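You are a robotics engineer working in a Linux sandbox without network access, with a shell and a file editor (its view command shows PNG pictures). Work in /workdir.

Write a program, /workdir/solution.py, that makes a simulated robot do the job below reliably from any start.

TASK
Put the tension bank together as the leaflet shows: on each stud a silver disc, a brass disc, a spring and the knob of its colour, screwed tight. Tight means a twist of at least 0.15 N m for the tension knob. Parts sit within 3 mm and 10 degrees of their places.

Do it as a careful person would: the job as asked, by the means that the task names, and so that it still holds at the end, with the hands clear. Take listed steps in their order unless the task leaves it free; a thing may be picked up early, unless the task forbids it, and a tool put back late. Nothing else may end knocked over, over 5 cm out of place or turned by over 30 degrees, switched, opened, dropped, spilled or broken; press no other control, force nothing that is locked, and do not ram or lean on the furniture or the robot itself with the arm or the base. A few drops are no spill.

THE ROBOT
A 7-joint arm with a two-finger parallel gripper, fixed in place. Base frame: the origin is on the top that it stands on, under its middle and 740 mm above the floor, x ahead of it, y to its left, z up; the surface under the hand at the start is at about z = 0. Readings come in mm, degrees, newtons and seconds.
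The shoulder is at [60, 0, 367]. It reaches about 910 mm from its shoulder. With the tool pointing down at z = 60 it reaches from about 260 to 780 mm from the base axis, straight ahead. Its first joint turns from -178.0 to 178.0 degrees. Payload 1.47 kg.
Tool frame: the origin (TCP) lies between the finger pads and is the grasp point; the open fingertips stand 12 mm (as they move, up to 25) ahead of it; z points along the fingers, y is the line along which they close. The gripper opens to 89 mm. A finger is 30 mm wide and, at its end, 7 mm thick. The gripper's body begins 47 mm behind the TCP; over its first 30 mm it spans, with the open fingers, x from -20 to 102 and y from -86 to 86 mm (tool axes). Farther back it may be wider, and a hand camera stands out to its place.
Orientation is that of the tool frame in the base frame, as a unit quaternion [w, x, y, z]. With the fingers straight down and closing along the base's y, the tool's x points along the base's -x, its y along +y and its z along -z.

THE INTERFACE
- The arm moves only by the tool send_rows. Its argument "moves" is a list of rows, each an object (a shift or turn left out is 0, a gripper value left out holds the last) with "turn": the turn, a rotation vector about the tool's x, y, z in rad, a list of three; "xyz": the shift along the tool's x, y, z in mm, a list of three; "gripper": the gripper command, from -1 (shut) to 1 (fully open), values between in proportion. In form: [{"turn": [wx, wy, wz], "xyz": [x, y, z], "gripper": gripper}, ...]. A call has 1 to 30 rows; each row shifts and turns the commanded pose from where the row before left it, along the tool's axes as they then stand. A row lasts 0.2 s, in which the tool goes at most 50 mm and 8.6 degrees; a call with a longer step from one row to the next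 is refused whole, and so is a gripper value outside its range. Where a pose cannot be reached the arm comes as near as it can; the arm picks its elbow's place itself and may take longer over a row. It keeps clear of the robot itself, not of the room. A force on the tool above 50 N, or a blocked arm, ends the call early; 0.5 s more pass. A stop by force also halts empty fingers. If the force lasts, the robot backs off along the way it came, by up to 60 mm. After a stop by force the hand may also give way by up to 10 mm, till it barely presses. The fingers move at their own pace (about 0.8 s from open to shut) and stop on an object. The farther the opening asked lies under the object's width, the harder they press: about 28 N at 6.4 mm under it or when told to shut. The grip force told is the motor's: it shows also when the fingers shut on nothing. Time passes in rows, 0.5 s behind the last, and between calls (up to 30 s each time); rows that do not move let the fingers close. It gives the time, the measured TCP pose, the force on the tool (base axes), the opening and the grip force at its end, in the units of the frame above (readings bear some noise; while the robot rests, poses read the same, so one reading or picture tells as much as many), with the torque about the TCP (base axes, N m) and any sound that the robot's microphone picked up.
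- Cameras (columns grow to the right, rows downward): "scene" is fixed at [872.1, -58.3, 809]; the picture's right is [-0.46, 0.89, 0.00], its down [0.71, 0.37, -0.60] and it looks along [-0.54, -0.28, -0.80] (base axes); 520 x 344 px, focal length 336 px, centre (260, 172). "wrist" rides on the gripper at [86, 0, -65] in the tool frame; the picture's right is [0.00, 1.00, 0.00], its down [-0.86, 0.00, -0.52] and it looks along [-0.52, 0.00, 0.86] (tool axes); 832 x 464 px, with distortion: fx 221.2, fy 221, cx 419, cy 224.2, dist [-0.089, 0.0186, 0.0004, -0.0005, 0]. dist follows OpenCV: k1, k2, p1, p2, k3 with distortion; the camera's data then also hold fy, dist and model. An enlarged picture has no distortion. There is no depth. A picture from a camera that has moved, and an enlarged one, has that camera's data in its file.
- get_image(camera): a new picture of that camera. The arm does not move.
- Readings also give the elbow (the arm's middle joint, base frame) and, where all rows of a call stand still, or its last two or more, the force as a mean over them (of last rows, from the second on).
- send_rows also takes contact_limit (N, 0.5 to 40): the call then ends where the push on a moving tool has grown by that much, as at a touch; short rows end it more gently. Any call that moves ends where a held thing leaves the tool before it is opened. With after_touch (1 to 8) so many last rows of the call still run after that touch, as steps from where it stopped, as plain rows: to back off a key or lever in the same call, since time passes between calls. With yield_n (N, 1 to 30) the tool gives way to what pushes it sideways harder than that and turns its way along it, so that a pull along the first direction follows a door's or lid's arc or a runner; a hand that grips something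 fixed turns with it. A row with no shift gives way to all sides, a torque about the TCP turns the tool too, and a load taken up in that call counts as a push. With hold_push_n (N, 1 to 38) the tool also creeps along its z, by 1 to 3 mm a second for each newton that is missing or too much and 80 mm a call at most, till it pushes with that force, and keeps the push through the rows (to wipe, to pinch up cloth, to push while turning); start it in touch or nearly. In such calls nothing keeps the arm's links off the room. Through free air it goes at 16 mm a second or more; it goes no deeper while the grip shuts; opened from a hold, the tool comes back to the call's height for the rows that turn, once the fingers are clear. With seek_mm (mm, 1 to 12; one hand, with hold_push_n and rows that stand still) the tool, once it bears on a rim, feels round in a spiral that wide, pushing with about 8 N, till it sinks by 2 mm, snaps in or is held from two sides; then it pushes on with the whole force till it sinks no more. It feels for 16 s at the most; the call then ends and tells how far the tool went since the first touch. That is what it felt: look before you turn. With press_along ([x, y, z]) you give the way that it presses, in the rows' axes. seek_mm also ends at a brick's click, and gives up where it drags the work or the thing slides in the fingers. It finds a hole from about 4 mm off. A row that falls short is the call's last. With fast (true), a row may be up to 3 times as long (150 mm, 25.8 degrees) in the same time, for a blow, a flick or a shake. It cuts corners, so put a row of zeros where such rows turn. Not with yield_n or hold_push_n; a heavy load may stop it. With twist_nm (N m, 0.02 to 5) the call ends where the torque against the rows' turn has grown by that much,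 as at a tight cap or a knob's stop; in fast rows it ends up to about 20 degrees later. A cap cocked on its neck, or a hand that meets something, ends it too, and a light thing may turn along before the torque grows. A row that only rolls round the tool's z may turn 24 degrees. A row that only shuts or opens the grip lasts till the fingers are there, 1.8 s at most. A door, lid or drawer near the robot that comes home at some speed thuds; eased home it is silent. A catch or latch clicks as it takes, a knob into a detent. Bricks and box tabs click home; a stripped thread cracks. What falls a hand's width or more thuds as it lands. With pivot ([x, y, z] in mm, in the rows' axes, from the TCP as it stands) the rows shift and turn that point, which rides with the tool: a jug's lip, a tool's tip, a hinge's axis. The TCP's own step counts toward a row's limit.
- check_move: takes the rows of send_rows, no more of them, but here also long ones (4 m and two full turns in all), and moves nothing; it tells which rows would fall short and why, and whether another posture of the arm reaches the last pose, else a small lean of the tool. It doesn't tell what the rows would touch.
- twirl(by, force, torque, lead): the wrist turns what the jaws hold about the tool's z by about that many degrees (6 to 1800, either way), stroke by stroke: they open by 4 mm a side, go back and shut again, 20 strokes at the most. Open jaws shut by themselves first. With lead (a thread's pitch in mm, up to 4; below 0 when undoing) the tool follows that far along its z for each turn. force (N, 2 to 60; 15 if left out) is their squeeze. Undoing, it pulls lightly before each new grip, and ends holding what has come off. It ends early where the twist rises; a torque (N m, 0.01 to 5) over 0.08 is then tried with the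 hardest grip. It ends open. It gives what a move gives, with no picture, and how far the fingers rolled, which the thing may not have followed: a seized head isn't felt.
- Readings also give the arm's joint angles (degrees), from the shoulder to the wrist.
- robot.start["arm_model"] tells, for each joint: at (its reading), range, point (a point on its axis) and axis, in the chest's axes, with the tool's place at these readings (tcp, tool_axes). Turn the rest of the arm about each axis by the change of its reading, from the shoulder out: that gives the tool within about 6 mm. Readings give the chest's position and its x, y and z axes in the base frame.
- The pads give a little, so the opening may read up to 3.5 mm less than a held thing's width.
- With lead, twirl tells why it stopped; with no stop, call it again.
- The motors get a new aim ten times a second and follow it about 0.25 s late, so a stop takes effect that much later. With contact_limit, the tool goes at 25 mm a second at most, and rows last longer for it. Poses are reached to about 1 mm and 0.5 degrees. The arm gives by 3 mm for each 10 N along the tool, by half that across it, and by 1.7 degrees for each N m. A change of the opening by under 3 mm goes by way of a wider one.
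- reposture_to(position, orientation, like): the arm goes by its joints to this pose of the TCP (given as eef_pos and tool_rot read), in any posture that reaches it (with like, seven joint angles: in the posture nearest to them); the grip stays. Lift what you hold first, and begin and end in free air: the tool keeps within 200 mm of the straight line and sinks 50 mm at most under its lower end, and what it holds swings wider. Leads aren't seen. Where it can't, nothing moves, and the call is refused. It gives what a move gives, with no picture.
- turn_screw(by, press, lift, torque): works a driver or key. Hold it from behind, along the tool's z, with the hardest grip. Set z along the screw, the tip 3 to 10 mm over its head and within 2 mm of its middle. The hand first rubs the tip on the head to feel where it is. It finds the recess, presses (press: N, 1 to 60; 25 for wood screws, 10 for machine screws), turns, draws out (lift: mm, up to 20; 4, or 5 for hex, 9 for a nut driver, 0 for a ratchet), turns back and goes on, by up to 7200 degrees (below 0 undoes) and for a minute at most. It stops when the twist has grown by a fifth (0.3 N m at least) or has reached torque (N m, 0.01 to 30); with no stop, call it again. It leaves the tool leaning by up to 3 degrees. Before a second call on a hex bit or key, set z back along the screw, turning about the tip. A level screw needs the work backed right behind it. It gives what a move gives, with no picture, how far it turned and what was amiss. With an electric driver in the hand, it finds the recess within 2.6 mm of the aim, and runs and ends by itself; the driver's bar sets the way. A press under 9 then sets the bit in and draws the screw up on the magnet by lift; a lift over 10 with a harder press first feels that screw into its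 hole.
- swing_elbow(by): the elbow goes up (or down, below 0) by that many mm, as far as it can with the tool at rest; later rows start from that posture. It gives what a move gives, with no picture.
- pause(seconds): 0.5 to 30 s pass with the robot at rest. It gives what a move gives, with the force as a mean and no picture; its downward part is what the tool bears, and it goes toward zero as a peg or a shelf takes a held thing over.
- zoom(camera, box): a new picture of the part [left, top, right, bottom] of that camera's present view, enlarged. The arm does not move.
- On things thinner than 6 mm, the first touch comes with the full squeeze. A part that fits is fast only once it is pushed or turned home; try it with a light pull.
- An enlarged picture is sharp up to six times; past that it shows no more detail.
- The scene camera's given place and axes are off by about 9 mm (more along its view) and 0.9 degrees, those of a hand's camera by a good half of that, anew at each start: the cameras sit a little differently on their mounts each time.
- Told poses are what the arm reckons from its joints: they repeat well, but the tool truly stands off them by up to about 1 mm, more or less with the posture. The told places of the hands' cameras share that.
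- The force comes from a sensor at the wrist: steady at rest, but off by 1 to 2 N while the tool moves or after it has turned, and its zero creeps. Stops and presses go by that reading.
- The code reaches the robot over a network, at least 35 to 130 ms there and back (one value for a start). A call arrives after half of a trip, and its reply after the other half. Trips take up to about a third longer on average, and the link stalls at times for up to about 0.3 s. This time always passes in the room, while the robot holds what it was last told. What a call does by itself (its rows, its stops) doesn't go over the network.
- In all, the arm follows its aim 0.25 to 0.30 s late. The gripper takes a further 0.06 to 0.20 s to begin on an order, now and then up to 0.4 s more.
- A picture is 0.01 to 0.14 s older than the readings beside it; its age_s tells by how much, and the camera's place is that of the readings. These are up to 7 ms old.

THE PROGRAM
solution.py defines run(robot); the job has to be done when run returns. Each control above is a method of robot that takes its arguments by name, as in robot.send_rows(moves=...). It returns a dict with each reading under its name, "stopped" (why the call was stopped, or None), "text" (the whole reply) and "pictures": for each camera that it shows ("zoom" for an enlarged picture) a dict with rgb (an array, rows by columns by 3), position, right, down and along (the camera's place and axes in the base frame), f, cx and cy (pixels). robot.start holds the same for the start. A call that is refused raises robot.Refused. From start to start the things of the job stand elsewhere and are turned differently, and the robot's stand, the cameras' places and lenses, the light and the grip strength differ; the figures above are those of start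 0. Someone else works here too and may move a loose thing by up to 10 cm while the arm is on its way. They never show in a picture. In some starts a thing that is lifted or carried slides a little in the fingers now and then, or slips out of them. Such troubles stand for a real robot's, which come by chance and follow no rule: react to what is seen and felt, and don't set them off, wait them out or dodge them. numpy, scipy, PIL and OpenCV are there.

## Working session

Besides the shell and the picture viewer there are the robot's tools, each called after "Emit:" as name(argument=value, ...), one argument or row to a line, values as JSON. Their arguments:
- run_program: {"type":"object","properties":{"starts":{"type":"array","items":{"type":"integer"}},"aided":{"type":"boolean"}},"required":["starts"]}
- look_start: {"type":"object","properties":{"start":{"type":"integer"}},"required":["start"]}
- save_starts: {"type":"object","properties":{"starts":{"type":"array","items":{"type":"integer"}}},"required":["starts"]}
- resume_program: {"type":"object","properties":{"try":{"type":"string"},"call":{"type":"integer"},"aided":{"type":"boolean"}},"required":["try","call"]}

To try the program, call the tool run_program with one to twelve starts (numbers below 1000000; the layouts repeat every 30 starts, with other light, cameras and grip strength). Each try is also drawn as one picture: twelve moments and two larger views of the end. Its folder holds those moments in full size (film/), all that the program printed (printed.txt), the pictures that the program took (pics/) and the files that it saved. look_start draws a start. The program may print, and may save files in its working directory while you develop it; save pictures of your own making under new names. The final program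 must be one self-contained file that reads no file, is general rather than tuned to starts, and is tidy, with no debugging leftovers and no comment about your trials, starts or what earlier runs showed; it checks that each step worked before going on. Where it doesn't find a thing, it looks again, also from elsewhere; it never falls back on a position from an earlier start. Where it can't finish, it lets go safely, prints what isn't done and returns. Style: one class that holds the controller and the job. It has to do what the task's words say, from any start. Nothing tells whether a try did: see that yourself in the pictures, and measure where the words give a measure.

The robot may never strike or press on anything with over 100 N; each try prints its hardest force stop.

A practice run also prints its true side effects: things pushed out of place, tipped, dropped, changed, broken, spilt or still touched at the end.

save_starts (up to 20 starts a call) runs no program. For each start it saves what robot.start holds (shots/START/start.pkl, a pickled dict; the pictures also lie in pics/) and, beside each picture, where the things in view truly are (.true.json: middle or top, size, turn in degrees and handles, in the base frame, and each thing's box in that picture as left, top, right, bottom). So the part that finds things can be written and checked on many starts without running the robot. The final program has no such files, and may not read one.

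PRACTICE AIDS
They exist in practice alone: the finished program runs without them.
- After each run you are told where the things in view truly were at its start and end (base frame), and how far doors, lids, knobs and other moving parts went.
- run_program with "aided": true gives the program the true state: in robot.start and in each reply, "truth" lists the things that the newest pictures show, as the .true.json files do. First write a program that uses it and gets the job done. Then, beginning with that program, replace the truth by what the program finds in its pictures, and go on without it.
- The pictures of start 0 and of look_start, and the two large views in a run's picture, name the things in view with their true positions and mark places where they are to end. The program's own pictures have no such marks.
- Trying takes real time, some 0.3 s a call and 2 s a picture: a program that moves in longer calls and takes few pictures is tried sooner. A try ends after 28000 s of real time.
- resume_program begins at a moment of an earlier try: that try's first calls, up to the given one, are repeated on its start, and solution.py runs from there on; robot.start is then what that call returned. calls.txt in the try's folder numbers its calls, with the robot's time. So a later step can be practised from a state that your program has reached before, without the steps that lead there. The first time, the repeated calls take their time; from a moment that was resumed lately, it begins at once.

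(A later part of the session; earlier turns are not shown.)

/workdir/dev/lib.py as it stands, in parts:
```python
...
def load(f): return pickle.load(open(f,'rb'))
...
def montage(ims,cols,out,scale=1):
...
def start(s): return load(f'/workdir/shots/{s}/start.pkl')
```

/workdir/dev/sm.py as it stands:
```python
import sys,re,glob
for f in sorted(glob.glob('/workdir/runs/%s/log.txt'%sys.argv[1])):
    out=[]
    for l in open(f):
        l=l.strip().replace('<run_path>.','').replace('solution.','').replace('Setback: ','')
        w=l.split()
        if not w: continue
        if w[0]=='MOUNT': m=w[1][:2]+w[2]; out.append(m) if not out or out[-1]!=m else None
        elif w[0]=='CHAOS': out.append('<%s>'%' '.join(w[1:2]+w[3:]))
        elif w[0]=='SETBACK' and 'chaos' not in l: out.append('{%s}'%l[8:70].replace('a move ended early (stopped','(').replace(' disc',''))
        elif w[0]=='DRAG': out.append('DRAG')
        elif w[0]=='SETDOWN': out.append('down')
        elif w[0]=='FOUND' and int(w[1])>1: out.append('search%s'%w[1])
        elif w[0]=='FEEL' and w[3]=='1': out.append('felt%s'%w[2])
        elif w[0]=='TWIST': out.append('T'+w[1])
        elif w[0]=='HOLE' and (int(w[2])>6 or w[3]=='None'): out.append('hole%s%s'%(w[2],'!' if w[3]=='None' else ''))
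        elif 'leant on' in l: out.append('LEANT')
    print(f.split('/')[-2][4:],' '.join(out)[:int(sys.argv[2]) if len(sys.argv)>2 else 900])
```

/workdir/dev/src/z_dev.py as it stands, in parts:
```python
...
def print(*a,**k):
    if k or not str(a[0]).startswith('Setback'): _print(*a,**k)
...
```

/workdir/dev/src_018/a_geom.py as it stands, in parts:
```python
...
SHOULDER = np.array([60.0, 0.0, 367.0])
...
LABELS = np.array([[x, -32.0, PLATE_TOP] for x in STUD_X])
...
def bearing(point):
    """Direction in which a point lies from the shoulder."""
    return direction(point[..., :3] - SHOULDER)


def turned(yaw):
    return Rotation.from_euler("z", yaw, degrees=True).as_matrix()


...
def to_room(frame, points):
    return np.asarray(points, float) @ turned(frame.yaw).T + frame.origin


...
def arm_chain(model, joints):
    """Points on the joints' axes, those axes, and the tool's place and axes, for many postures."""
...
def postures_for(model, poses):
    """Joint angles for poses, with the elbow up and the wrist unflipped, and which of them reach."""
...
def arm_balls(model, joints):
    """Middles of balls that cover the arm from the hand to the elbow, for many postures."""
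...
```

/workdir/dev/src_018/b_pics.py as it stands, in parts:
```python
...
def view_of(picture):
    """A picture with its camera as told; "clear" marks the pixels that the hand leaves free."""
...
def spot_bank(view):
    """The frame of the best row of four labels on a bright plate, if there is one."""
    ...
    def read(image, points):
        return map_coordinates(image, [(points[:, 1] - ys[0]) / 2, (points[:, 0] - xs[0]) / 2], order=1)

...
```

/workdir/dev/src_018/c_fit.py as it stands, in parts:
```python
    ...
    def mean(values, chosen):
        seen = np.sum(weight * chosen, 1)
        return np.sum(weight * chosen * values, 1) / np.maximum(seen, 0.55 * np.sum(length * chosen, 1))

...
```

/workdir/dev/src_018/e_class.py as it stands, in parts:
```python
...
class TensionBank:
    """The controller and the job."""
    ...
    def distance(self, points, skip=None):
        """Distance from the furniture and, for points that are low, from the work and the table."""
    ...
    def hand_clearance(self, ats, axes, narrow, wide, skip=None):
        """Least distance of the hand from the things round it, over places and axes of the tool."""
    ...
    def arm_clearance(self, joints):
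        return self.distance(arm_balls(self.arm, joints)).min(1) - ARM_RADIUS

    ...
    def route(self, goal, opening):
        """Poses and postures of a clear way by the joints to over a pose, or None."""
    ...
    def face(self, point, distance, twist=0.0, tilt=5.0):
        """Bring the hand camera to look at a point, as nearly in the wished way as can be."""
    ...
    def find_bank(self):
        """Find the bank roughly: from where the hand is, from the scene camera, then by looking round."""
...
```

```bash
cd /workdir; python3 dev/sm.py '020*' 1300; cat runs/020_start106/log.txt | cut -c1-300 | head; cat runs/020_start106/printed.txt
```

```text
start106 {found no pose to look from} {found no pose to look from} {found no pose to look from}
start110 si0 <drop> si0 si1 si2 si3 br0 <drop> br0 down br0 down br0 down br0 down br0 down br0 down br0 down br0 down {( in row 3: the held thing left the } br0 br1 br2 <stud 3> felt3 search5 br2 br3 sp0 sp1 sp2 sp3 <drop> sp3 down search2 sp3 down sp3 down sp3 ye0 <drop> ye0 T0.22 gr1 T0.24 re2 T0.22 bl3 {a move ended early (the held thing left the tool; the commande} bl3 T0.13 {the blue knob is not tight yet} T0.25
start114 si0 si1 si2 <drop> si2 {a silver has moved} si2 down si2 down si2 si3 br0 <stud 3> search20 br0 br1 br2 br3 {what looked like a brass is a yellow knob} br3 felt3 search5 sp0 sp1 <drop> sp1 sp2 <drop> sp2 down sp2 sp3 down sp3 ye0 T0.10 {the yellow knob is not tight yet} T0.23 gr1 T0.23 re2 T0.22 bl3 <drop> bl3 hole12! down bl3 T0.24
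start117 si0 {what looked like a silver is a brass} si0 <drop> si0 si1 si2 <stud 0> felt0 search5 si2 si3 <drop> si3 br0 br1 br2 br3 sp0 sp1 sp2 sp3 <drop> sp3 {a spring is not where it was} sp3 {a spring has moved} sp3 DRAG {a spring is not where it was} sp3 {a spring has moved} sp3 {a spring has moved} sp3 DRAG sp3 down sp3 ye0 T0.22 gr1 <stud 2> felt2 search5 gr1 {a green knob is not where it was} gr1 felt2 search5 {a green knob is not where it was} gr1 felt2 search5 {a green knob is not where it was} gr1 felt2 search5 {a green knob is not where it was} gr1 felt2 search5 {a green knob is not where it was} gr1 felt2 search5 {a green knob is not where it was} gr1 felt2 search5 {a green knob is not where it was} gr1 felt2 search5 {a green knob is not where it was} gr1 felt2 search5 {a green knob is not where it was} gr1 search5 {a green knob is not where it was} gr1 felt2 search5 {a green knob is not where it was} gr1 felt2 search5 {a green knob is not where it was} gr1 felt2 search5 {a green knob is not where it was} gr1 felt2 search5 {a green knob is not where it was} gr1 felt2 search5 {a green knob is not where it was} gr1 felt2 search5 {a green knob is not where it was} gr1 search5 {a green knob is not where it was} re2 hole12! hole12! hole12! hole12! hole12! hole12! {a red knob would
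start64 si0 <drop> si0 si1 si2 si3 <drop> si3 br0 <stud 3> felt3 search5 br0 br1 br2 <drop> br2 br3 sp0 <drop> sp0 sp1 <drop> search3 sp1 sp2 <stud 1> felt1 search5 sp2 sp3 <drop> sp3 ye0 T0.21 gr1 <drop> search3 gr1 {found no way to take a green knob} gr1 hole12! hole12! hole12! hole12! hole12! {a green knob would not go on to its stud} down search2 gr1 T0.33 re2 hole12! hole12! hole12! hole12! hole12! {a red knob would not go on to its stud} down re2 hole12! hole12! hole12! hole12! hole12! hole12! {a red knob would not go on to its stud} down re2 hole12! hole12! hole12! hole12! hole12! {a red knob would not go on to its stud} down re2 hole12! hole12! hole12! hole12! hole12! hole12! {a red knob would not go on to its stud} down re2 hole12! hole12! hole12! hole12! hole12! hole12! {a red knob would not go on to its stud} down re2 hole12! hole12! hole12! hole12! hole12! T0.01 {the red knob is not tight yet} {cannot get at the red knob on its stud} {cannot get at the red knob on its stud} bl3 T0.21
start67 si0 si1 <drop> si1 si2 si3 br0 <drop> br0 br1 br2 br3 {what looked like a brass is a yellow knob} br3 sp0 <drop> sp0 {a move ended early (the held thing left the tool; the commande} sp0 sp1 sp2 down sp2 sp3 ye0 T0.21 gr1 T0.21 re2 <drop> re2 T0.29 bl3 T0.24
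start68 si0 {what looked like a silver is a brass} si0 si1 si2 si3 br0 br1 <drop> br1 down br1 down br1 down br1 down br1 down br1 down br1 down br1 down br1 {a brass has moved} br1 br2 down br2 down br2 down br2 down br2 down br2 down br2 down br2 down br2 down br2 down br2 down br2 down br2 down br2 down br2 down br2 down br2 down br2 down br3 down br3 down br3 down br3 down br3 down br3 down br3 down br3 down br3 down br3 down br3 down br3 down br3 down br3 down br3 down br3 down br3 down br3 down sp0 sp1 ye0 T0.27 gr1 <drop> gr1 hole12! hole12! hole12! hole12! hole12! hole12! {a green knob would not go on to its stud} down search2 gr1 T0.27
start71 si0 <stud 2> si0 si1 <drop> si1 si2 <stud 1> felt1 search5 si2 {a move ended early (the held thing left the tool; the commande} felt1 search5 si2 si3 br0 br1 br2 br3 <drop> br3 sp0 sp1 sp2 sp3 {cannot see where the bank is} down sp3 {NoneType: None} {a spring is not where it was} sp3 {a spring is not where it was} sp3 {a spring is not where it was} sp3 {a spring is not where it was} sp3 down sp3 down sp3 down sp3 down sp3 down sp3 down sp3 down sp3 down sp3 down sp3 down sp3 down sp3 down sp3 down ye0 down ye0 down ye0 down ye0 down ye0 down ye0 down ye0 down ye0 down ye0 down ye0 down ye0 down ye0 down ye0 down ye0 down ye0 down ye0 down ye0 down ye0 down gr1 {a green knob has moved} gr1 {a green knob has moved} gr1 {a yellow knob is not where it was} gr1 {a green knob has moved} gr1 {a green knob has moved} gr1 DRAG gr1 {a green knob has moved} gr1 {a green knob has moved} gr1 {a spring is not where it was} gr1 {a green knob has moved} gr1 {a green knob has moved} gr1 DRAG gr1 {a green knob has moved} gr1 {a green knob has moved} gr1 {a yellow knob is not where it was} gr1 {a green knob has moved} gr1 {a green knob has moved}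 gr1 DRAG re2 down re2 down re2 down re2 down re2 down re2 down re2 down re2 down re2 down re2 down re2 down re2 down re2 down re2 down re2 down re2 down r
start73 si0 si1 si2 si3 <drop> search20 si3 search20 br0 br1 <drop> br1 {found no way to take a brass} br1 {found no way to take a brass} br1 DRAG br1 {a finger touched something on the way down to a brass} br1 down {( in row 1: the held thing left the } br1 down br1 down br1 down {( in row 3: the held thing left the } br1 down br1 down br1 down br1 down br1 down br1 down br1 down br1 down {a move ended early (the held thing left the tool; the commande} br1 down br2 down br2 down br2 down br2 down br2 down br2 down br2 down br2 down br2 down br2 down br2 down br2 down br2 down br2 down br2 down {( in row 2: the held thing left the } br2 {NoneType: None} down br2 down br2 down sp0 ye0 <drop> ye0 T0.01 {the yellow knob is not tight yet} T0.22
start89 si0 si1 <drop> si1 down {found no free place for a silver} down si1 {NoneType: None} down {found no free place for a silver} down si1 {NoneType: None} down {found no free place for a silver} down si1 {NoneType: None} down {found no free place for a silver} down si1 {NoneType: None} down {found no free place for a silver} down si1 {NoneType: None} down {found no free place for a silver} down si1 {NoneType: None} down {found no free place for a silver} down si1 {NoneType: None} down {found no free place for a silver} down si1 {NoneType: None} down {found no free place for a silver} down si1 {NoneType: None} down {found no free place for a silver} down si1 {NoneType: None} down {found no free place for a silver} down si1 {NoneType: None} down {found no free place for a silver} down si1 {NoneType: None} down {found no free place for a silver}
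start90 si0 <drop> si0 si1 si2 si3 br0 <drop> br0 {found no way to take a brass} br0 br1 <stud 2> felt2 search5 br1 br2 {found no way to take a brass} br2 {what looked like a brass is a yellow knob} br2 down br2 br3 {found no way to take a brass} br3 {found no way to take a brass} br3 DRAG br3 {found no way to take a brass} br3 {found no way to take a brass} br3 down br3 {what looked like a brass is a yellow knob} br3 <drop> br3 sp0 sp1 sp2 sp3 <drop> sp3 down sp3 down sp3 down sp3 ye0 T0.21 gr1 T0.24 re2 <stud 3> search3 re2 {a red knob is not where it was} re2 {a red knob is not where it was} re2 {a red knob is not where it was} re2 {a red knob is not where it was} re2 {a red knob is not where it was} re2 {a red knob is not where it was} re2 {a red knob is not where it was} re2 {a red knob is not where it was} re2 {a red knob is not where it was} re2 {a red knob is not where it was} re2 {a red knob is not where it was} re2 {a red knob is not where it was} re2 {a red knob is not where it was} re2 {a red knob is not where it was} re2 {a red knob is not where it was} re2 {a red knob is not where it was} re2 {a red knob is not where it was}
start92 si0 <drop> si0 si1 <stud 3> si1 {a silver has moved} si1 si2 <stud 0> felt0 search5 si2 si3 <drop> si3 br0 br1 br2 br3 <drop> br3 {what looked like a brass is a yellow knob} br3 sp0 down sp0 down sp0 sp1 <stud 3> felt3 search5 sp1 sp2 sp3 ye0 T0.23 gr1 <drop> gr1 T0.21 re2 T0.25 bl3 T0.22
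SETBACK <run_path>.Setback: found no pose to look from
SETBACK <run_path>.Setback: found no pose to look from
SETBACK <run_path>.Setback: found no pose to look from
Not done: the bank was not found, so nothing is assembled.
```

```bash
cd /workdir; export OMP_NUM_THREADS=1 OPENBLAS_NUM_THREADS=1; cat dev/lib.py | head -30; ls shots | tr '\n' ' '; ls runs/020_start106 runs/020_start106/pics
```

```text
import numpy as np, cv2, pickle, json, glob
from scipy.spatial.transform import Rotation as Rot
from scipy.optimize import least_squares
from PIL import Image
def Rof(r):
    w,x,y,z=r['tool_rot']; return Rot.from_quat([x,y,z,w]).as_matrix()
def camR(p):
    M=np.array([p['right'],p['down'],p['along']],float).T
    u,_,v=np.linalg.svd(M); return u@v
def projc(p,Pc):
    Pc=np.asarray(Pc,float)
    x=Pc[...,0]/Pc[...,2]; y=Pc[...,1]/Pc[...,2]
    if 'dist' in p:
        k1,k2,p1,p2,k3=p['dist']; r2=x*x+y*y; g=1+k1*r2+k2*r2*r2+k3*r2**3
        x,y=x*g+2*p1*x*y+p2*(r2+2*x*x), y*g+p1*(r2+2*y*y)+2*p2*x*y
    return np.stack([p['f']*x+p['cx'],p.get('fy',p['f'])*y+p['cy']],-1)
def proj(p,P,R=None,t=None):
    R=camR(p) if R is None else R; t=np.array(p['position']) if t is None else t
    return projc(p,(np.asarray(P,float)-t)@R)
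def rayc(p,uv):
    uv=np.asarray(uv,float).reshape(-1,1,2)
    K=np.array([[p['f'],0,p['cx']],[0,p.get('fy',p['f']),p['cy']],[0,0,1]])
    n=cv2.undistortPointsIter(uv,K,np.array(p.get('dist',np.zeros(5)),float),None,None,(3,50,1e-9)).reshape(-1,2)
    return np.c_[n,np.ones(len(n))]
def onz(p,uv,z,R=None,t=None):
    R=camR(p) if R is None else R; t=np.array(p['position']) if t is None else t
    d=rayc(p,uv)@R.T
    return t+d*((z-t[2])/d[:,2])[:,None]
def load(f): return pickle.load(open(f,'rb'))
def samp(img,uv):
0 1 10 11 12 13 14 15 16 17 18 19 2 20 21 22 23 24 25 26 27 28 29 3 4 5 6 7 8 9 runs/020_start106:
film
film.png
log.txt
pics
printed.txt
solution.py

runs/020_start106/pics:
000_scene.json
000_scene.png
000_wrist.json
000_wrist.png
```

Emit:
save_starts(
  starts=[106],
)

```text
shots/106: start.pkl, pics/000_scene.true.json, pics/000_wrist.true.json
```

```bash
cd /workdir; export OMP_NUM_THREADS=1 OPENBLAS_NUM_THREADS=1; python3 - <<'E'
exec(open('dev/dl.py').read())
for s in (106,16):
    st=lib.start(s); C=TensionBank(Record(start=st)); print(s,st['eef_pos'],st['joint angles'])
    for n in ('wrist','scene'):
        b=spot_bank(view_of(st['pictures'][n])); print(n,b)
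    print([(u['name'],u['centre']) for u in json.load(open('shots/%d/pics/000_scene.true.json'%s)) if 'bank' in u['name']] if 0 else '')
st=lib.start(106)
montage([st['pictures']['wrist']['rgb'],cv2.resize(st['pictures']['scene']['rgb'],(832,464))],2,'dev/m.png',1)
E
```

```text
106 [459.8, -55.8, 348.7] [-95.5, -51.7, 65.3, 123.7, 45.6, 85.9, 133.7]
wrist namespace(origin=array([545.34, 229.  ,   0.  ]), yaw=np.float64(-0.6030911943805325))
scene namespace(origin=array([553., 224.,   0.]), yaw=np.float64(0.0))

16 [443.5, 250.5, 336.4] [27.6, -2.5, 5.6, 118.2, 0.2, 64.2, -147.0]
wrist namespace(origin=array([541.66, 245.  ,   0.  ]), yaw=np.float64(0.6095065766751959))
scene namespace(origin=array([538.33, 229.  ,   0.  ]), yaw=np.float64(-0.5846305207051778))
```

View /workdir/dev/m.png

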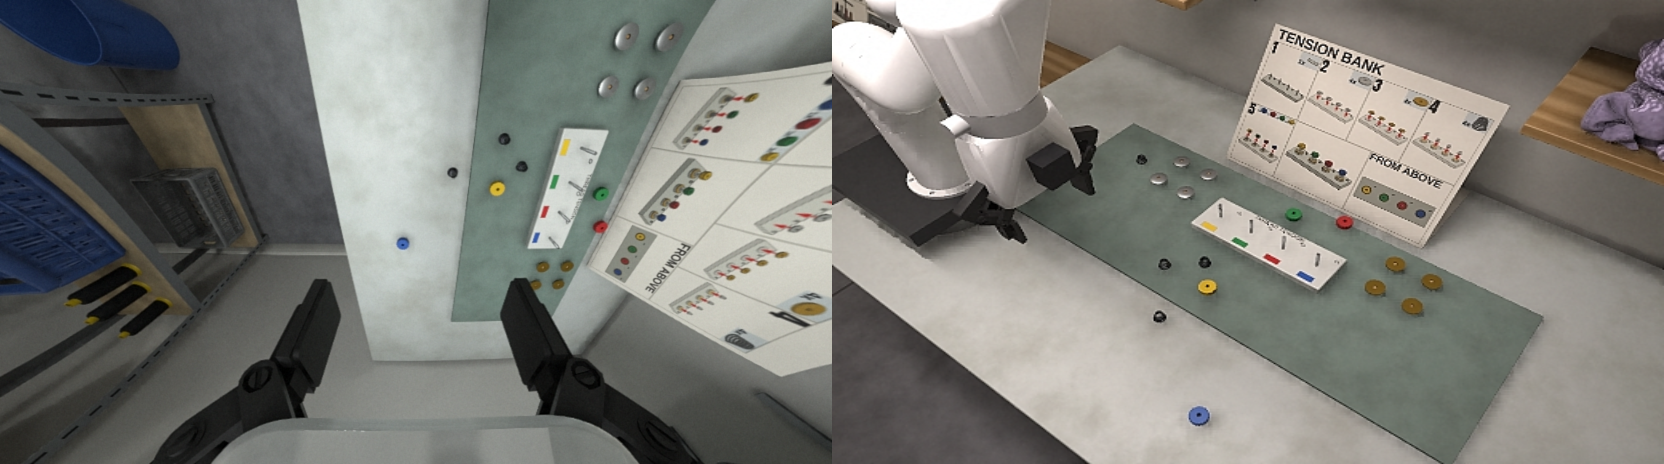

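```bash
cd /workdir; export OMP_NUM_THREADS=1 OPENBLAS_NUM_THREADS=1; python3 - <<'E'
exec(open('dev/dl.py').read())
st=lib.start(106); C=TensionBank(Record(start=st)); C.find_bank()
print(st['arm_model']); print(st['elbow'], C.pose)
tr=[]
def travel(goal,op):
    w=C.route(goal,op); print('goal',goal,w is not None); return False
C.travel=travel
try: C.face(to_room(C.bank,LABELS.mean(0)),260)
except Setback as e: print(e)
q=np.array([st['joint angles']])
print('arm',C.arm_clearance(q),'hand',C.hand_clearance(*arm_chain(C.arm,q)[2:],89,89))
print(arm_balls(C.arm,q)[0], C.distance(arm_balls(C.arm,q))[0])
for s in range(30): st=lib.start(s); print(s,np.round(st['joint angles']),st['eef_pos'])
E
```

```text
{'at': [-95.51, -51.69, 65.31, 123.73, 45.6, 85.9, 133.74], 'range': [[-175.0, 175.0], [-116.0, 118.0], [-175.0, 175.0], [-3.0, 181.0], [-175.0, 175.0], [-95.0, 178.0], [-175.0, 175.0]], 'point': [[60.0, 0.0, 0.0], [60.0, 0.0, 0.0], [82.1, 228.8, 181.7], [128.3, 210.7, 198.9], [407.2, -0.6, 228.4], [407.2, -0.6, 228.4], [459.7, -55.5, 131.4]], 'axis': [[0.0, 0.0, 1.0], [0.9954, -0.0961, 0.0], [0.0754, 0.781, 0.62], [0.4699, 0.5205, -0.7129], [0.6896, -0.7207, -0.0717], [0.7225, 0.6914, -0.0005], [-0.0005, -0.0002, -1.0]], 'slides': [False, False, False, False, False, False, False], 'tcp': [459.6, -55.6, -18.4], 'tool_axes': [[-1.0, 0.0, 0.0005], [0.0, 1.0, -0.0002], [-0.0005, -0.0002, -1.0]]}
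[128.0, 211.1, 566.1] [459.8 -55.8 348.7 180.    0. ]
goal [501.   179.24 215.3   22.11   5.  ] False
goal [497.9  191.23 215.3    7.11   5.  ] False
goal [507.1  168.45 215.3   37.11   5.  ] False
goal [498.02 203.62 215.3   -7.89   5.  ] False
goal [515.78 159.62 215.3   52.11   5.  ] False
goal [531.8  191.75 220.69  22.11  -5.  ] False
goal [471.54 167.27 204.21  22.11  15.  ] False
goal [530.89 195.34 220.69   7.11  -5.  ] False
goal [533.61 188.51 220.69  37.11  -5.  ] False
goal [481.74 149.27 204.21  37.11  15.  ] False
goal [466.35 187.3  204.21   7.11  15.  ] False
goal [536.2  185.85 220.69  52.11  -5.  ] False
found no pose to look from
arm [80.4] hand 217.42669076217163
[[459.81 -55.34 498.61]
 [459.81 -55.32 533.61]
 [459.81 -55.3  568.61]
 [459.82 -55.28 603.61]
 [407.24  -0.42 595.57]
 [377.92  30.2  598.59]
 [348.6   60.81 601.61]
 [319.28  91.43 604.64]
 [289.95 122.05 607.66]
 [260.63 152.67 610.68]
 [231.31 183.29 613.7 ]
 [201.98 213.9  616.73]
 [172.66 244.52 619.75]
 [371.13 -35.01 595.6 ]
 [347.15  -2.73 598.44]
 [323.16  29.54 601.28]
 [299.17  61.82 604.12]
 [128.26 210.74 565.87]
 [ 82.06 228.84 548.66]] [328.62 328.62 328.62 328.62 272.24 244.35 219.94 204.64 207.66 210.68 189.01 158.71 128.4  238.1  212.16 201.28 204.12 162.65 131.33]
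0 [-76.   0.   0. 114.   0.  65. 104.] [172.0, -460.9, 339.1]
1 [  75.  -28.  -67.  133.  -30.   63. -154.] [462.1, 14.4, 288.8]
2 [-106.  -47.   65.  123.   42.   83.  124.] [439.6, -142.6, 352.1]
3 [ 86. -15.   6. 131.   2.  64. -90.] [47.8, 394.4, 335.6]
4 [  82.  -34.  -73.  134.  -37.   63. -148.] [461.7, 19.9, 271.2]
5 [ 77.  -4.   6. 134.   0.  50. -98.] [116.5, 418.0, 256.3]
6 [-48. -12.  11. 128.   2.  64. 141.] [385.9, -244.4, 339.4]
7 [-53. -12.  30. 132.   7.  59. 152.] [437.3, -151.4, 306.2]
8 [  33.    4.    7.  114.   -0.   62. -140.] [433.3, 312.3, 317.0]
9 [  69.  -31.  -48.  149.  -27.   57. -139.] [375.6, 109.4, 258.3]
10 [-48. -20.   7. 148.   3.  52. 136.] [318.4, -227.9, 264.1]
11 [  92.  -43.  -64.  124.  -39.   81. -137.] [457.8, 69.0, 354.8]
12 [  67.  -18.    7.  140.    2.   58. -108.] [159.9, 351.3, 299.2]
13 [  93.  -30.  -67.  131.  -31.   65. -136.] [443.9, 129.7, 298.5]
14 [  71.  -32.  -42.  133.  -21.   73. -139.] [393.8, 130.3, 360.1]
15 [ 78. -16.   7. 135.   2.  61. -96.] [91.1, 380.3, 318.8]
16 [  28.   -2.    6.  118.    0.   64. -147.] [443.5, 250.5, 336.4]
17 [  55.  -12.    7.  142.    2.   50. -119.] [237.9, 335.4, 258.7]
18 [  46.  -23.    7.  149.    3.   54. -130.] [260.7, 264.1, 271.7]
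19 [  61.  -14.  -30.  126.   -8.   66. -144.] [417.5, 200.3, 346.2]
20 [  34.   -7.    2.  120.    0.   67. -144.] [416.6, 256.2, 355.9]
21 [  65.   -3.    6.  127.    0.   56. -110.] [204.3, 415.8, 285.0]
22 [  84.  -38.  -75.  134.  -42.   64. -146.] [462.7, 7.7, 262.5]
23 [-25.   7.  -3. 121.   0.  52. 152.] [487.0, -219.4, 256.3]
24 [  73.  -59.  -51.  136.  -41.   90. -140.] [382.3, -5.5, 360.3]
25 [  45.  -25.    6.  145.    3.   60. -131.] [268.9, 261.0, 301.2]
26 [ 91. -11.   6. 138.   1.  52. -84.] [10.7, 389.3, 270.1]
27 [-44.  -0.   0. 114.   0.  66. 136.] [398.9, -326.7, 345.3]
28 [ 97. -25.   7. 148.   3.  57. -79.] [-21.1, 319.5, 286.2]
29 [ 82. -13.   6. 140.   2.  52. -93.] [72.7, 379.9, 270.2]
```

Emit:
save_starts(
  starts=[1000,1001,1002,1003,1004,1005,1006,1007,1008,1009,1010,1011,1012,1013,1014,1015,1016,1017,1018,1019],
)

```text
shots/1000: start.pkl, pics/000_scene.true.json, pics/000_wrist.true.json
shots/1001: start.pkl, pics/000_scene.true.json, pics/000_wrist.true.json
shots/1002: start.pkl, pics/000_scene.true.json, pics/000_wrist.true.json
shots/1003: start.pkl, pics/000_scene.true.json, pics/000_wrist.true.json
shots/1004: start.pkl, pics/000_scene.true.json, pics/000_wrist.true.json
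shots/1005: start.pkl, pics/000_scene.true.json, pics/000_wrist.true.json
shots/1006: start.pkl, pics/000_scene.true.json, pics/000_wrist.true.json
shots/1007: start.pkl, pics/000_scene.true.json, pics/000_wrist.true.json
shots/1008: start.pkl, pics/000_scene.true.json, pics/000_wrist.true.json
shots/1009: start.pkl, pics/000_scene.true.json, pics/000_wrist.true.json
shots/1010: start.pkl, pics/000_scene.true.json, pics/000_wrist.true.json
shots/1011: start.pkl, pics/000_scene.true.json, pics/000_wrist.true.json
shots/1012: start.pkl, pics/000_scene.true.json, pics/000_wrist.true.json
shots/1013: start.pkl, pics/000_scene.true.json, pics/000_wrist.true.json
shots/1014: start.pkl, pics/000_scene.true.json, pics/000_wrist.true.json
shots/1015: start.pkl, pics/000_scene.true.json, pics/000_wrist.true.json
shots/1016: start.pkl, pics/000_scene.true.json, pics/000_wrist.true.json
shots/1017: start.pkl, pics/000_scene.true.json, pics/000_wrist.true.json
shots/1018: start.pkl, pics/000_scene.true.json, pics/000_wrist.true.json
shots/1019: start.pkl, pics/000_scene.true.json, pics/000_wrist.true.json
```

Emit:
save_starts(
  starts=[1020,1021,1022,1023,1024,1025,1026,1027,1028,1029,1030,1031,1032,1033,1034,1035,1036,1037,1038,1039],
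)

```text
shots/1020: start.pkl, pics/000_scene.true.json, pics/000_wrist.true.json
shots/1021: start.pkl, pics/000_scene.true.json, pics/000_wrist.true.json
shots/1022: start.pkl, pics/000_scene.true.json, pics/000_wrist.true.json
shots/1023: start.pkl, pics/000_scene.true.json, pics/000_wrist.true.json
shots/1024: start.pkl, pics/000_scene.true.json, pics/000_wrist.true.json
shots/1025: start.pkl, pics/000_scene.true.json, pics/000_wrist.true.json
shots/1026: start.pkl, pics/000_scene.true.json, pics/000_wrist.true.json
shots/1027: start.pkl, pics/000_scene.true.json, pics/000_wrist.true.json
shots/1028: start.pkl, pics/000_scene.true.json, pics/000_wrist.true.json
shots/1029: start.pkl, pics/000_scene.true.json, pics/000_wrist.true.json
shots/1030: start.pkl, pics/000_scene.true.json, pics/000_wrist.true.json
shots/1031: start.pkl, pics/000_scene.true.json, pics/000_wrist.true.json
shots/1032: start.pkl, pics/000_scene.true.json, pics/000_wrist.true.json
shots/1033: start.pkl, pics/000_scene.true.json, pics/000_wrist.true.json
shots/1034: start.pkl, pics/000_scene.true.json, pics/000_wrist.true.json
shots/1035: start.pkl, pics/000_scene.true.json, pics/000_wrist.true.json
shots/1036: start.pkl, pics/000_scene.true.json, pics/000_wrist.true.json
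shots/1037: start.pkl, pics/000_scene.true.json, pics/000_wrist.true.json
shots/1038: start.pkl, pics/000_scene.true.json, pics/000_wrist.true.json
shots/1039: start.pkl, pics/000_scene.true.json, pics/000_wrist.true.json
```

Emit:
save_starts(
  starts=[1040,1041,1042,1043,1044,1045,1046,1047,1048,1049,1050,1051,1052,1053,1054,1055,1056,1057,1058,1059],
)

```text
shots/1040: start.pkl, pics/000_scene.true.json, pics/000_wrist.true.json
shots/1041: start.pkl, pics/000_scene.true.json, pics/000_wrist.true.json
shots/1042: start.pkl, pics/000_scene.true.json, pics/000_wrist.true.json
shots/1043: start.pkl, pics/000_scene.true.json, pics/000_wrist.true.json
shots/1044: start.pkl, pics/000_scene.true.json, pics/000_wrist.true.json
shots/1045: start.pkl, pics/000_scene.true.json, pics/000_wrist.true.json
shots/1046: start.pkl, pics/000_scene.true.json, pics/000_wrist.true.json
shots/1047: start.pkl, pics/000_scene.true.json, pics/000_wrist.true.json
shots/1048: start.pkl, pics/000_scene.true.json, pics/000_wrist.true.json
shots/1049: start.pkl, pics/000_scene.true.json, pics/000_wrist.true.json
shots/1050: start.pkl, pics/000_scene.true.json, pics/000_wrist.true.json
shots/1051: start.pkl, pics/000_scene.true.json, pics/000_wrist.true.json
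shots/1052: start.pkl, pics/000_scene.true.json, pics/000_wrist.true.json
shots/1053: start.pkl, pics/000_scene.true.json, pics/000_wrist.true.json
shots/1054: start.pkl, pics/000_scene.true.json, pics/000_wrist.true.json
shots/1055: start.pkl, pics/000_scene.true.json, pics/000_wrist.true.json
shots/1056: start.pkl, pics/000_scene.true.json, pics/000_wrist.true.json
shots/1057: start.pkl, pics/000_scene.true.json, pics/000_wrist.true.json
shots/1058: start.pkl, pics/000_scene.true.json, pics/000_wrist.true.json
shots/1059: start.pkl, pics/000_scene.true.json, pics/000_wrist.true.json
```

Emit:
save_starts(
  starts=[1060,1061,1062,1063,1064,1065,1066,1067,1068,1069,1070,1071,1072,1073,1074,1075,1076,1077,1078,1079],
)

```text
shots/1060: start.pkl, pics/000_scene.true.json, pics/000_wrist.true.json
shots/1061: start.pkl, pics/000_scene.true.json, pics/000_wrist.true.json
shots/1062: start.pkl, pics/000_scene.true.json, pics/000_wrist.true.json
shots/1063: start.pkl, pics/000_scene.true.json, pics/000_wrist.true.json
shots/1064: start.pkl, pics/000_scene.true.json, pics/000_wrist.true.json
shots/1065: start.pkl, pics/000_scene.true.json, pics/000_wrist.true.json
shots/1066: start.pkl, pics/000_scene.true.json, pics/000_wrist.true.json
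shots/1067: start.pkl, pics/000_scene.true.json, pics/000_wrist.true.json
shots/1068: start.pkl, pics/000_scene.true.json, pics/000_wrist.true.json
shots/1069: start.pkl, pics/000_scene.true.json, pics/000_wrist.true.json
shots/1070: start.pkl, pics/000_scene.true.json, pics/000_wrist.true.json
shots/1071: start.pkl, pics/000_scene.true.json, pics/000_wrist.true.json
shots/1072: start.pkl, pics/000_scene.true.json, pics/000_wrist.true.json
shots/1073: start.pkl, pics/000_scene.true.json, pics/000_wrist.true.json
shots/1074: start.pkl, pics/000_scene.true.json, pics/000_wrist.true.json
shots/1075: start.pkl, pics/000_scene.true.json, pics/000_wrist.true.json
shots/1076: start.pkl, pics/000_scene.true.json, pics/000_wrist.true.json
shots/1077: start.pkl, pics/000_scene.true.json, pics/000_wrist.true.json
shots/1078: start.pkl, pics/000_scene.true.json, pics/000_wrist.true.json
shots/1079: start.pkl, pics/000_scene.true.json, pics/000_wrist.true.json
```

Emit:
save_starts(
  starts=[1080,1081,1082,1083,1084,1085,1086,1087,1088,1089,1090,1091,1092,1093,1094,1095,1096,1097,1098,1099],
)

```text
shots/1080: start.pkl, pics/000_scene.true.json, pics/000_wrist.true.json
shots/1081: start.pkl, pics/000_scene.true.json, pics/000_wrist.true.json
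shots/1082: start.pkl, pics/000_scene.true.json, pics/000_wrist.true.json
shots/1083: start.pkl, pics/000_scene.true.json, pics/000_wrist.true.json
shots/1084: start.pkl, pics/000_scene.true.json, pics/000_wrist.true.json
shots/1085: start.pkl, pics/000_scene.true.json, pics/000_wrist.true.json
shots/1086: start.pkl, pics/000_scene.true.json, pics/000_wrist.true.json
shots/1087: start.pkl, pics/000_scene.true.json, pics/000_wrist.true.json
shots/1088: start.pkl, pics/000_scene.true.json, pics/000_wrist.true.json
shots/1089: start.pkl, pics/000_scene.true.json, pics/000_wrist.true.json
shots/1090: start.pkl, pics/000_scene.true.json, pics/000_wrist.true.json
shots/1091: start.pkl, pics/000_scene.true.json, pics/000_wrist.true.json
shots/1092: start.pkl, pics/000_scene.true.json, pics/000_wrist.true.json
shots/1093: start.pkl, pics/000_scene.true.json, pics/000_wrist.true.json
shots/1094: start.pkl, pics/000_scene.true.json, pics/000_wrist.true.json
shots/1095: start.pkl, pics/000_scene.true.json, pics/000_wrist.true.json
shots/1096: start.pkl, pics/000_scene.true.json, pics/000_wrist.true.json
shots/1097: start.pkl, pics/000_scene.true.json, pics/000_wrist.true.json
shots/1098: start.pkl, pics/000_scene.true.json, pics/000_wrist.true.json
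shots/1099: start.pkl, pics/000_scene.true.json, pics/000_wrist.true.json
```

```bash
cd /workdir; export OMP_NUM_THREADS=1 OPENBLAS_NUM_THREADS=1; cat > dev/t_start.py <<'E'
exec(open('dev/dl.py').read())
import os,sys
ss=sorted(int(x) for x in os.listdir('shots'))[int(sys.argv[1])::2]
for s in ss:
    st=lib.start(s); C=TensionBank(Record(start=st))
    bs=[spot_bank(view_of(st['pictures'][n])) for n in ('wrist','scene')]
    C.bank=C.board=bs[0] or bs[1]
    if C.bank is None: print(s,'NOBANK'); continue
    n=[0]; res=[]
    def travel(goal,op):
        n[0]+=1; w=C.route(goal,op); res.append(w); return w is not None
    C.travel=travel
    try: C.face(to_room(C.bank,LABELS.mean(0)),260); r='tries %d legs %d'%(n[0],len(res[-1]))
    except Setback as e: r='FAIL'
    dis=np.linalg.norm(bs[0].origin-bs[1].origin) if all(bs) else -1
    if r!='tries 1 legs 1' or not all(bs) or dis>35: print(s,r,[b is not None for b in bs],'%.0f'%dis,np.round(st['joint angles']),st['eef_pos'])
print('done',len(ss))
E
python3 dev/t_start.py 0 > dev/o0.txt & python3 dev/t_start.py 1 > dev/o1.txt; wait; cat dev/o0.txt dev/o1.txt | sort -n
```

```text
0 tries 1 legs 3 [True, True] 17 [-76.   0.   0. 114.   0.  65. 104.] [172.0, -460.9, 339.1]
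done 65
done 66
2 tries 1 legs 2 [True, True] 22 [-106.  -47.   65.  123.   42.   83.  124.] [439.6, -142.6, 352.1]
3 tries 1 legs 2 [True, True] 18 [ 86. -15.   6. 131.   2.  64. -90.] [47.8, 394.4, 335.6]
4 tries 1 legs 1 [False, True] -1 [  82.  -34.  -73.  134.  -37.   63. -148.] [461.7, 19.9, 271.2]
8 tries 1 legs 1 [True, False] -1 [  33.    4.    7.  114.   -0.   62. -140.] [433.3, 312.3, 317.0]
106 FAIL [True, True] 9 [-96. -52.  65. 124.  46.  86. 134.] [459.8, -55.8, 348.7]
1003 tries 1 legs 2 [True, True] 41 [ 91. -19.   6. 131.   2.  68. -84.] [7.7, 373.2, 355.1]
1006 tries 1 legs 2 [True, True] 17 [  42.   -9.   10.  125.    2.   64. -129.] [319.8, 334.5, 337.3]
1008 tries 1 legs 1 [False, True] -1 [  49.  -10.    6.  137.    1.   53. -126.] [291.0, 323.3, 275.5]
1012 tries 9 legs 2 [True, True] 18 [  41.  -24.    7.  136.    3.   68. -134.] [289.3, 267.5, 352.2]
1016 tries 1 legs 1 [False, True] -1 [ 91.   5.   5. 108.  -0.  67. -84.] [8.6, 496.8, 343.4]
1022 tries 1 legs 2 [True, True] 23 [  46.  -24.    6.  136.    3.   68. -130.] [274.4, 279.2, 350.8]
1025 tries 1 legs 3 [True, True] 15 [  70.    4.    6.  122.   -0.   55. -104.] [176.5, 456.2, 274.7]
1029 tries 1 legs 1 [False, True] -1 [ -69.   40.   88.  119.  -45.   67. -141.] [530.9, 58.5, 258.0]
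1030 FAIL [True, True] 29 [-98. -50.  64. 122.  44.  86. 132.] [456.9, -75.4, 359.5]
1032 tries 1 legs 1 [True, True] 45 [  89.  -43.  -62.  132.  -38.   76. -134.] [430.2, 92.2, 325.8]
1034 tries 1 legs 3 [True, True] 24 [  47.  -24.    6.  135.    2.   69. -128.] [267.7, 285.8, 357.3]
1043 tries 1 legs 1 [True, True] 36 [  41.  -28.    6.  149.    3.   59. -136.] [278.6, 232.1, 291.5]
1050 tries 1 legs 1 [False, True] -1 [-20.  -1.   3. 127.   0.  54. 163.] [487.8, -132.6, 274.9]
1051 FAIL [True, True] 5 [-98. -54.  71. 129.  51.  80. 130.] [457.6, -68.2, 296.6]
1064 tries 1 legs 2 [True, True] 13 [  95.  -34.  -65.  128.  -32.   71. -134.] [442.5, 135.5, 327.9]
1066 tries 1 legs 2 [True, True] 30 [  67.  -34.    6.  149.    3.   65. -110.] [145.0, 286.0, 317.8]
1068 tries 1 legs 1 [False, True] -1 [  53.   -5.    6.  135.    1.   50. -122.] [275.9, 355.1, 254.3]
1069 tries 1 legs 1 [True, True] 36 [  56.  -15.  -24.  128.   -7.   65. -144.] [408.3, 200.9, 341.7]
1071 tries 1 legs 2 [True, True] 19 [ 92. -10.   6. 138.   1.  53. -83.] [5.3, 391.2, 271.9]
1073 tries 1 legs 1 [True, True] 45 [  87.  -45.  -61.  133.  -39.   76. -135.] [428.6, 75.8, 324.3]
1083 tries 1 legs 3 [True, True] 17 [ 90. -14.   6. 132.   2.  62. -85.] [17.2, 390.6, 323.5]
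1085 tries 1 legs 2 [True, True] 14 [ 88. -16.   6. 130.   2.  66. -86.] [23.8, 390.7, 347.1]
1090 tries 1 legs 2 [True, True] 23 [-61. -28.  25. 142.  12.  64. 135.] [341.9, -189.4, 321.2]
```

```bash
cd /workdir; export OMP_NUM_THREADS=1 OPENBLAS_NUM_THREADS=1; python3 - <<'E'
exec(open('dev/dl.py').read())
import os
def room(C,joints): return (C.hand_clearance(*arm_chain(C.arm, joints)[2:], 89, 89), C.arm_clearance(joints).min())
for s in sorted(int(x) for x in os.listdir('shots')):
    st=lib.start(s); C=TensionBank(Record(start=st)); C.bank=C.board=spot_bank(view_of(st['pictures']['scene'])) or spot_bank(view_of(st['pictures']['wrist']))
    q0=np.array(st['joint angles'],float); out=[]
    mid=to_room(C.board,[0,-60,215]); side=bearing(C.pose)
    drawn=SHOULDER+turned(side)@[330,0,-60]
    away=to_room(C.board,[0,-200,260])
    back=drawn-turned(C.board.yaw)@[0,100,0]
    for name,p in (('direct',mid),('drawn',drawn),('away',away),('back',back)):
        q,ok=postures_for(C.arm,np.r_[p,bearing(p),0][None]); r=room(C,np.linspace(q0,q[0],40))
        qm,_=postures_for(C.arm,np.r_[mid,bearing(mid),0][None]); r2=room(C,np.linspace(q[0],qm[0],40))
        out.append((name,ok[0],min(r),min(r2)))
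    if min(o[2] for o in out[:2])<10: print(s,np.round(q0),' '.join('%s %d %.0f/%.0f'%o for o in out),'now %.0f'%min(room(C,q0[None])))
E
```

```text
0 [-76.   0.   0. 114.   0.  65. 104.] direct 1 -29/100 drawn 1 -34/28 away 1 -24/23 back 1 -23/-31 now -23
2 [-106.  -47.   65.  123.   42.   83.  124.] direct 1 2/112 drawn 1 -36/22 away 1 -17/30 back 1 -42/-27 now 113
3 [ 86. -15.   6. 131.   2.  64. -90.] direct 1 -28/152 drawn 1 11/5 away 1 4/128 back 1 11/12 now 11
5 [ 77.  -4.   6. 134.   0.  50. -98.] direct 1 -9/108 drawn 1 -9/28 away 1 -9/84 back 1 -9/67 now -9
6 [-48. -12.  11. 128.   2.  64. 141.] direct 1 62/104 drawn 1 -0/-0 away 1 21/21 back 1 0/0 now 62
10 [-48. -20.   7. 148.   3.  52. 136.] direct 1 -14/108 drawn 1 -20/-23 away 1 -4/99 back 1 -80/-79 now 1
15 [ 78. -16.   7. 135.   2.  61. -96.] direct 1 -25/134 drawn 1 -18/-5 away 1 -18/110 back 1 -18/49 now -18
21 [  65.   -3.    6.  127.    0.   56. -110.] direct 1 -25/136 drawn 1 -25/54 away 1 -25/114 back 1 -25/103 now -25
27 [-44.  -0.   0. 114.   0.  66. 136.] direct 1 94/94 drawn 1 -4/-4 away 1 7/7 back 1 15/15 now 123
28 [ 97. -25.   7. 148.   3.  57. -79.] direct 1 0/126 drawn 1 0/6 away 1 0/107 back 1 -58/-58 now 0
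29 [ 82. -13.   6. 140.   2.  52. -93.] direct 1 -19/129 drawn 1 -13/-2 away 1 -14/106 back 1 -13/33 now -13
106 [-96. -52.  65. 124.  46.  86. 134.] direct 1 -13/162 drawn 1 -56/47 away 1 -12/156 back 1 -33/37 now 71
1003 [ 91. -19.   6. 131.   2.  68. -84.] direct 1 -61/140 drawn 1 -22/-37 away 1 -32/115 back 1 -22/-22 now -22
1004 [-49.  -5.   3. 131.   0.  53. 134.] direct 1 101/142 drawn 1 -4/-4 away 1 93/93 back 1 19/19 now 101
1006 [  42.   -9.   10.  125.    2.   64. -129.] direct 1 2/158 drawn 1 -4/44 away 1 2/137 back 1 2/106 now 2
1012 [  41.  -24.    7.  136.    3.   68. -134.] direct 1 -10/103 drawn 1 1/-11 away 1 4/16 back 1 15/55 now 15
1015 [  71.    3.    6.  113.   -0.   64. -102.] direct 1 -32/127 drawn 1 -32/56 away 1 -32/109 back 1 -32/92 now -32
1017 [-45. -13.   6. 144.   2.  49. 139.] direct 1 59/113 drawn 1 -2/-2 away 1 30/30 back 1 6/6 now 59
1022 [  46.  -24.    6.  136.    3.   68. -130.] direct 1 -17/92 drawn 1 -5/-18 away 1 -3/1 back 1 9/44 now 9
1025 [  70.    4.    6.  122.   -0.   55. -104.] direct 1 -12/115 drawn 1 -14/56 away 1 -3/89 back 1 -1/93 now -1
1030 [-98. -50.  64. 122.  44.  86. 132.] direct 1 -33/97 drawn 1 -50/41 away 1 -71/78 back 1 -89/69 now 90
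1034 [  47.  -24.    6.  135.    2.   69. -128.] direct 1 -32/155 drawn 1 15/-33 away 1 -6/103 back 1 29/12 now 29
1043 [  41.  -28.    6.  149.    3.   59. -136.] direct 1 -11/136 drawn 1 -21/-39 away 1 6/67 back 1 24/24 now 25
1045 [ 84. -18.   6. 135.   2.  63. -92.] direct 1 0/125 drawn 1 10/16 away 1 9/104 back 1 10/21 now 10
1046 [  76.  -48.  -60.  134.  -41.   79. -144.] direct 1 -21/118 drawn 1 -35/-43 away 1 -21/81 back 1 -21/27 now -21
1051 [-98. -54.  71. 129.  51.  80. 130.] direct 1 -27/95 drawn 1 -57/43 away 1 -45/6 back 1 -70/-16 now 95
1052 [  75.  -17.  -49.  133.  -15.   59. -145.] direct 1 16/98 drawn 1 9/72 away 1 11/11 back 1 16/69 now 16
1054 [-74.  -0.   0. 121.   0.  59. 106.] direct 1 -3/107 drawn 1 -8/23 away 1 8/22 back 1 -28/-37 now 10
1059 [ 92. -16.   6. 141.   2.  56. -84.] direct 1 -19/129 drawn 1 13/-4 away 1 8/108 back 1 -23/-23 now 13
1060 [-51. -16.  20. 129.   6.  66. 146.] direct 1 -20/108 drawn 1 -22/8 away 1 -20/92 back 1 -34/-13 now -20
1064 [  95.  -34.  -65.  128.  -32.   71. -134.] direct 1 -18/137 drawn 1 -17/26 away 1 -16/89 back 1 -16/64 now -16
1066 [  67.  -34.    6.  149.    3.   65. -110.] direct 1 -12/158 drawn 1 -22/-30 away 1 25/137 back 1 30/52 now 30
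1067 [  71.  -16.    7.  137.    2.   59. -104.] direct 1 -10/125 drawn 1 -9/15 away 1 -9/104 back 1 -9/93 now -9
1070 [ 84. -29.   6. 150.   3.  59. -93.] direct 1 10/134 drawn 1 26/-1 away 1 44/111 back 1 22/22 now 44
1071 [ 92. -10.   6. 138.   1.  53. -83.] direct 1 -28/139 drawn 1 -11/-15 away 1 -18/115 back 1 -24/-24 now -11
1075 [ 81. -20.   6. 132.   2.  68. -94.] direct 1 -1/126 drawn 1 10/15 away 1 10/106 back 1 10/34 now 10
1079 [  72.  -11.    6.  128.    1.   62. -103.] direct 1 -13/127 drawn 1 -13/41 away 1 -13/110 back 1 -13/92 now -13
1080 [-104.  -50.   67.  125.   45.   83.  125.] direct 1 23/106 drawn 1 -43/28 away 1 -34/17 back 1 -58/48 now 108
1082 [-47.   8.  16. 121.  -3.  51. 150.] direct 1 98/98 drawn 1 5/5 away 1 14/14 back 1 -11/-11 now 156
1083 [ 90. -14.   6. 132.   2.  62. -85.] direct 1 -39/150 drawn 1 6/-8 away 1 -3/127 back 1 -13/-13 now 6
1084 [-63. -25.   5. 147.   2.  58. 120.] direct 1 13/113 drawn 1 0/0 away 1 5/22 back 1 -81/-81 now 13
1085 [ 88. -16.   6. 130.   2.  66. -86.] direct 1 -10/109 drawn 1 -4/19 away 1 -4/84 back 1 -8/-8 now -4
1087 [-48. -24.   5. 138.   2.  66. 136.] direct 1 7/97 drawn 1 -4/-4 away 1 -4/-3 back 1 -26/-21 now 7
1090 [-61. -28.  25. 142.  12.  64. 135.] direct 1 -0/103 drawn 1 -7/3 away 1 -10/82 back 1 -65/-38 now -0
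1093 [ 84. -12.   6. 141.   2.  51. -91.] direct 1 -16/134 drawn 1 2/5 away 1 0/113 back 1 2/24 now 2
```

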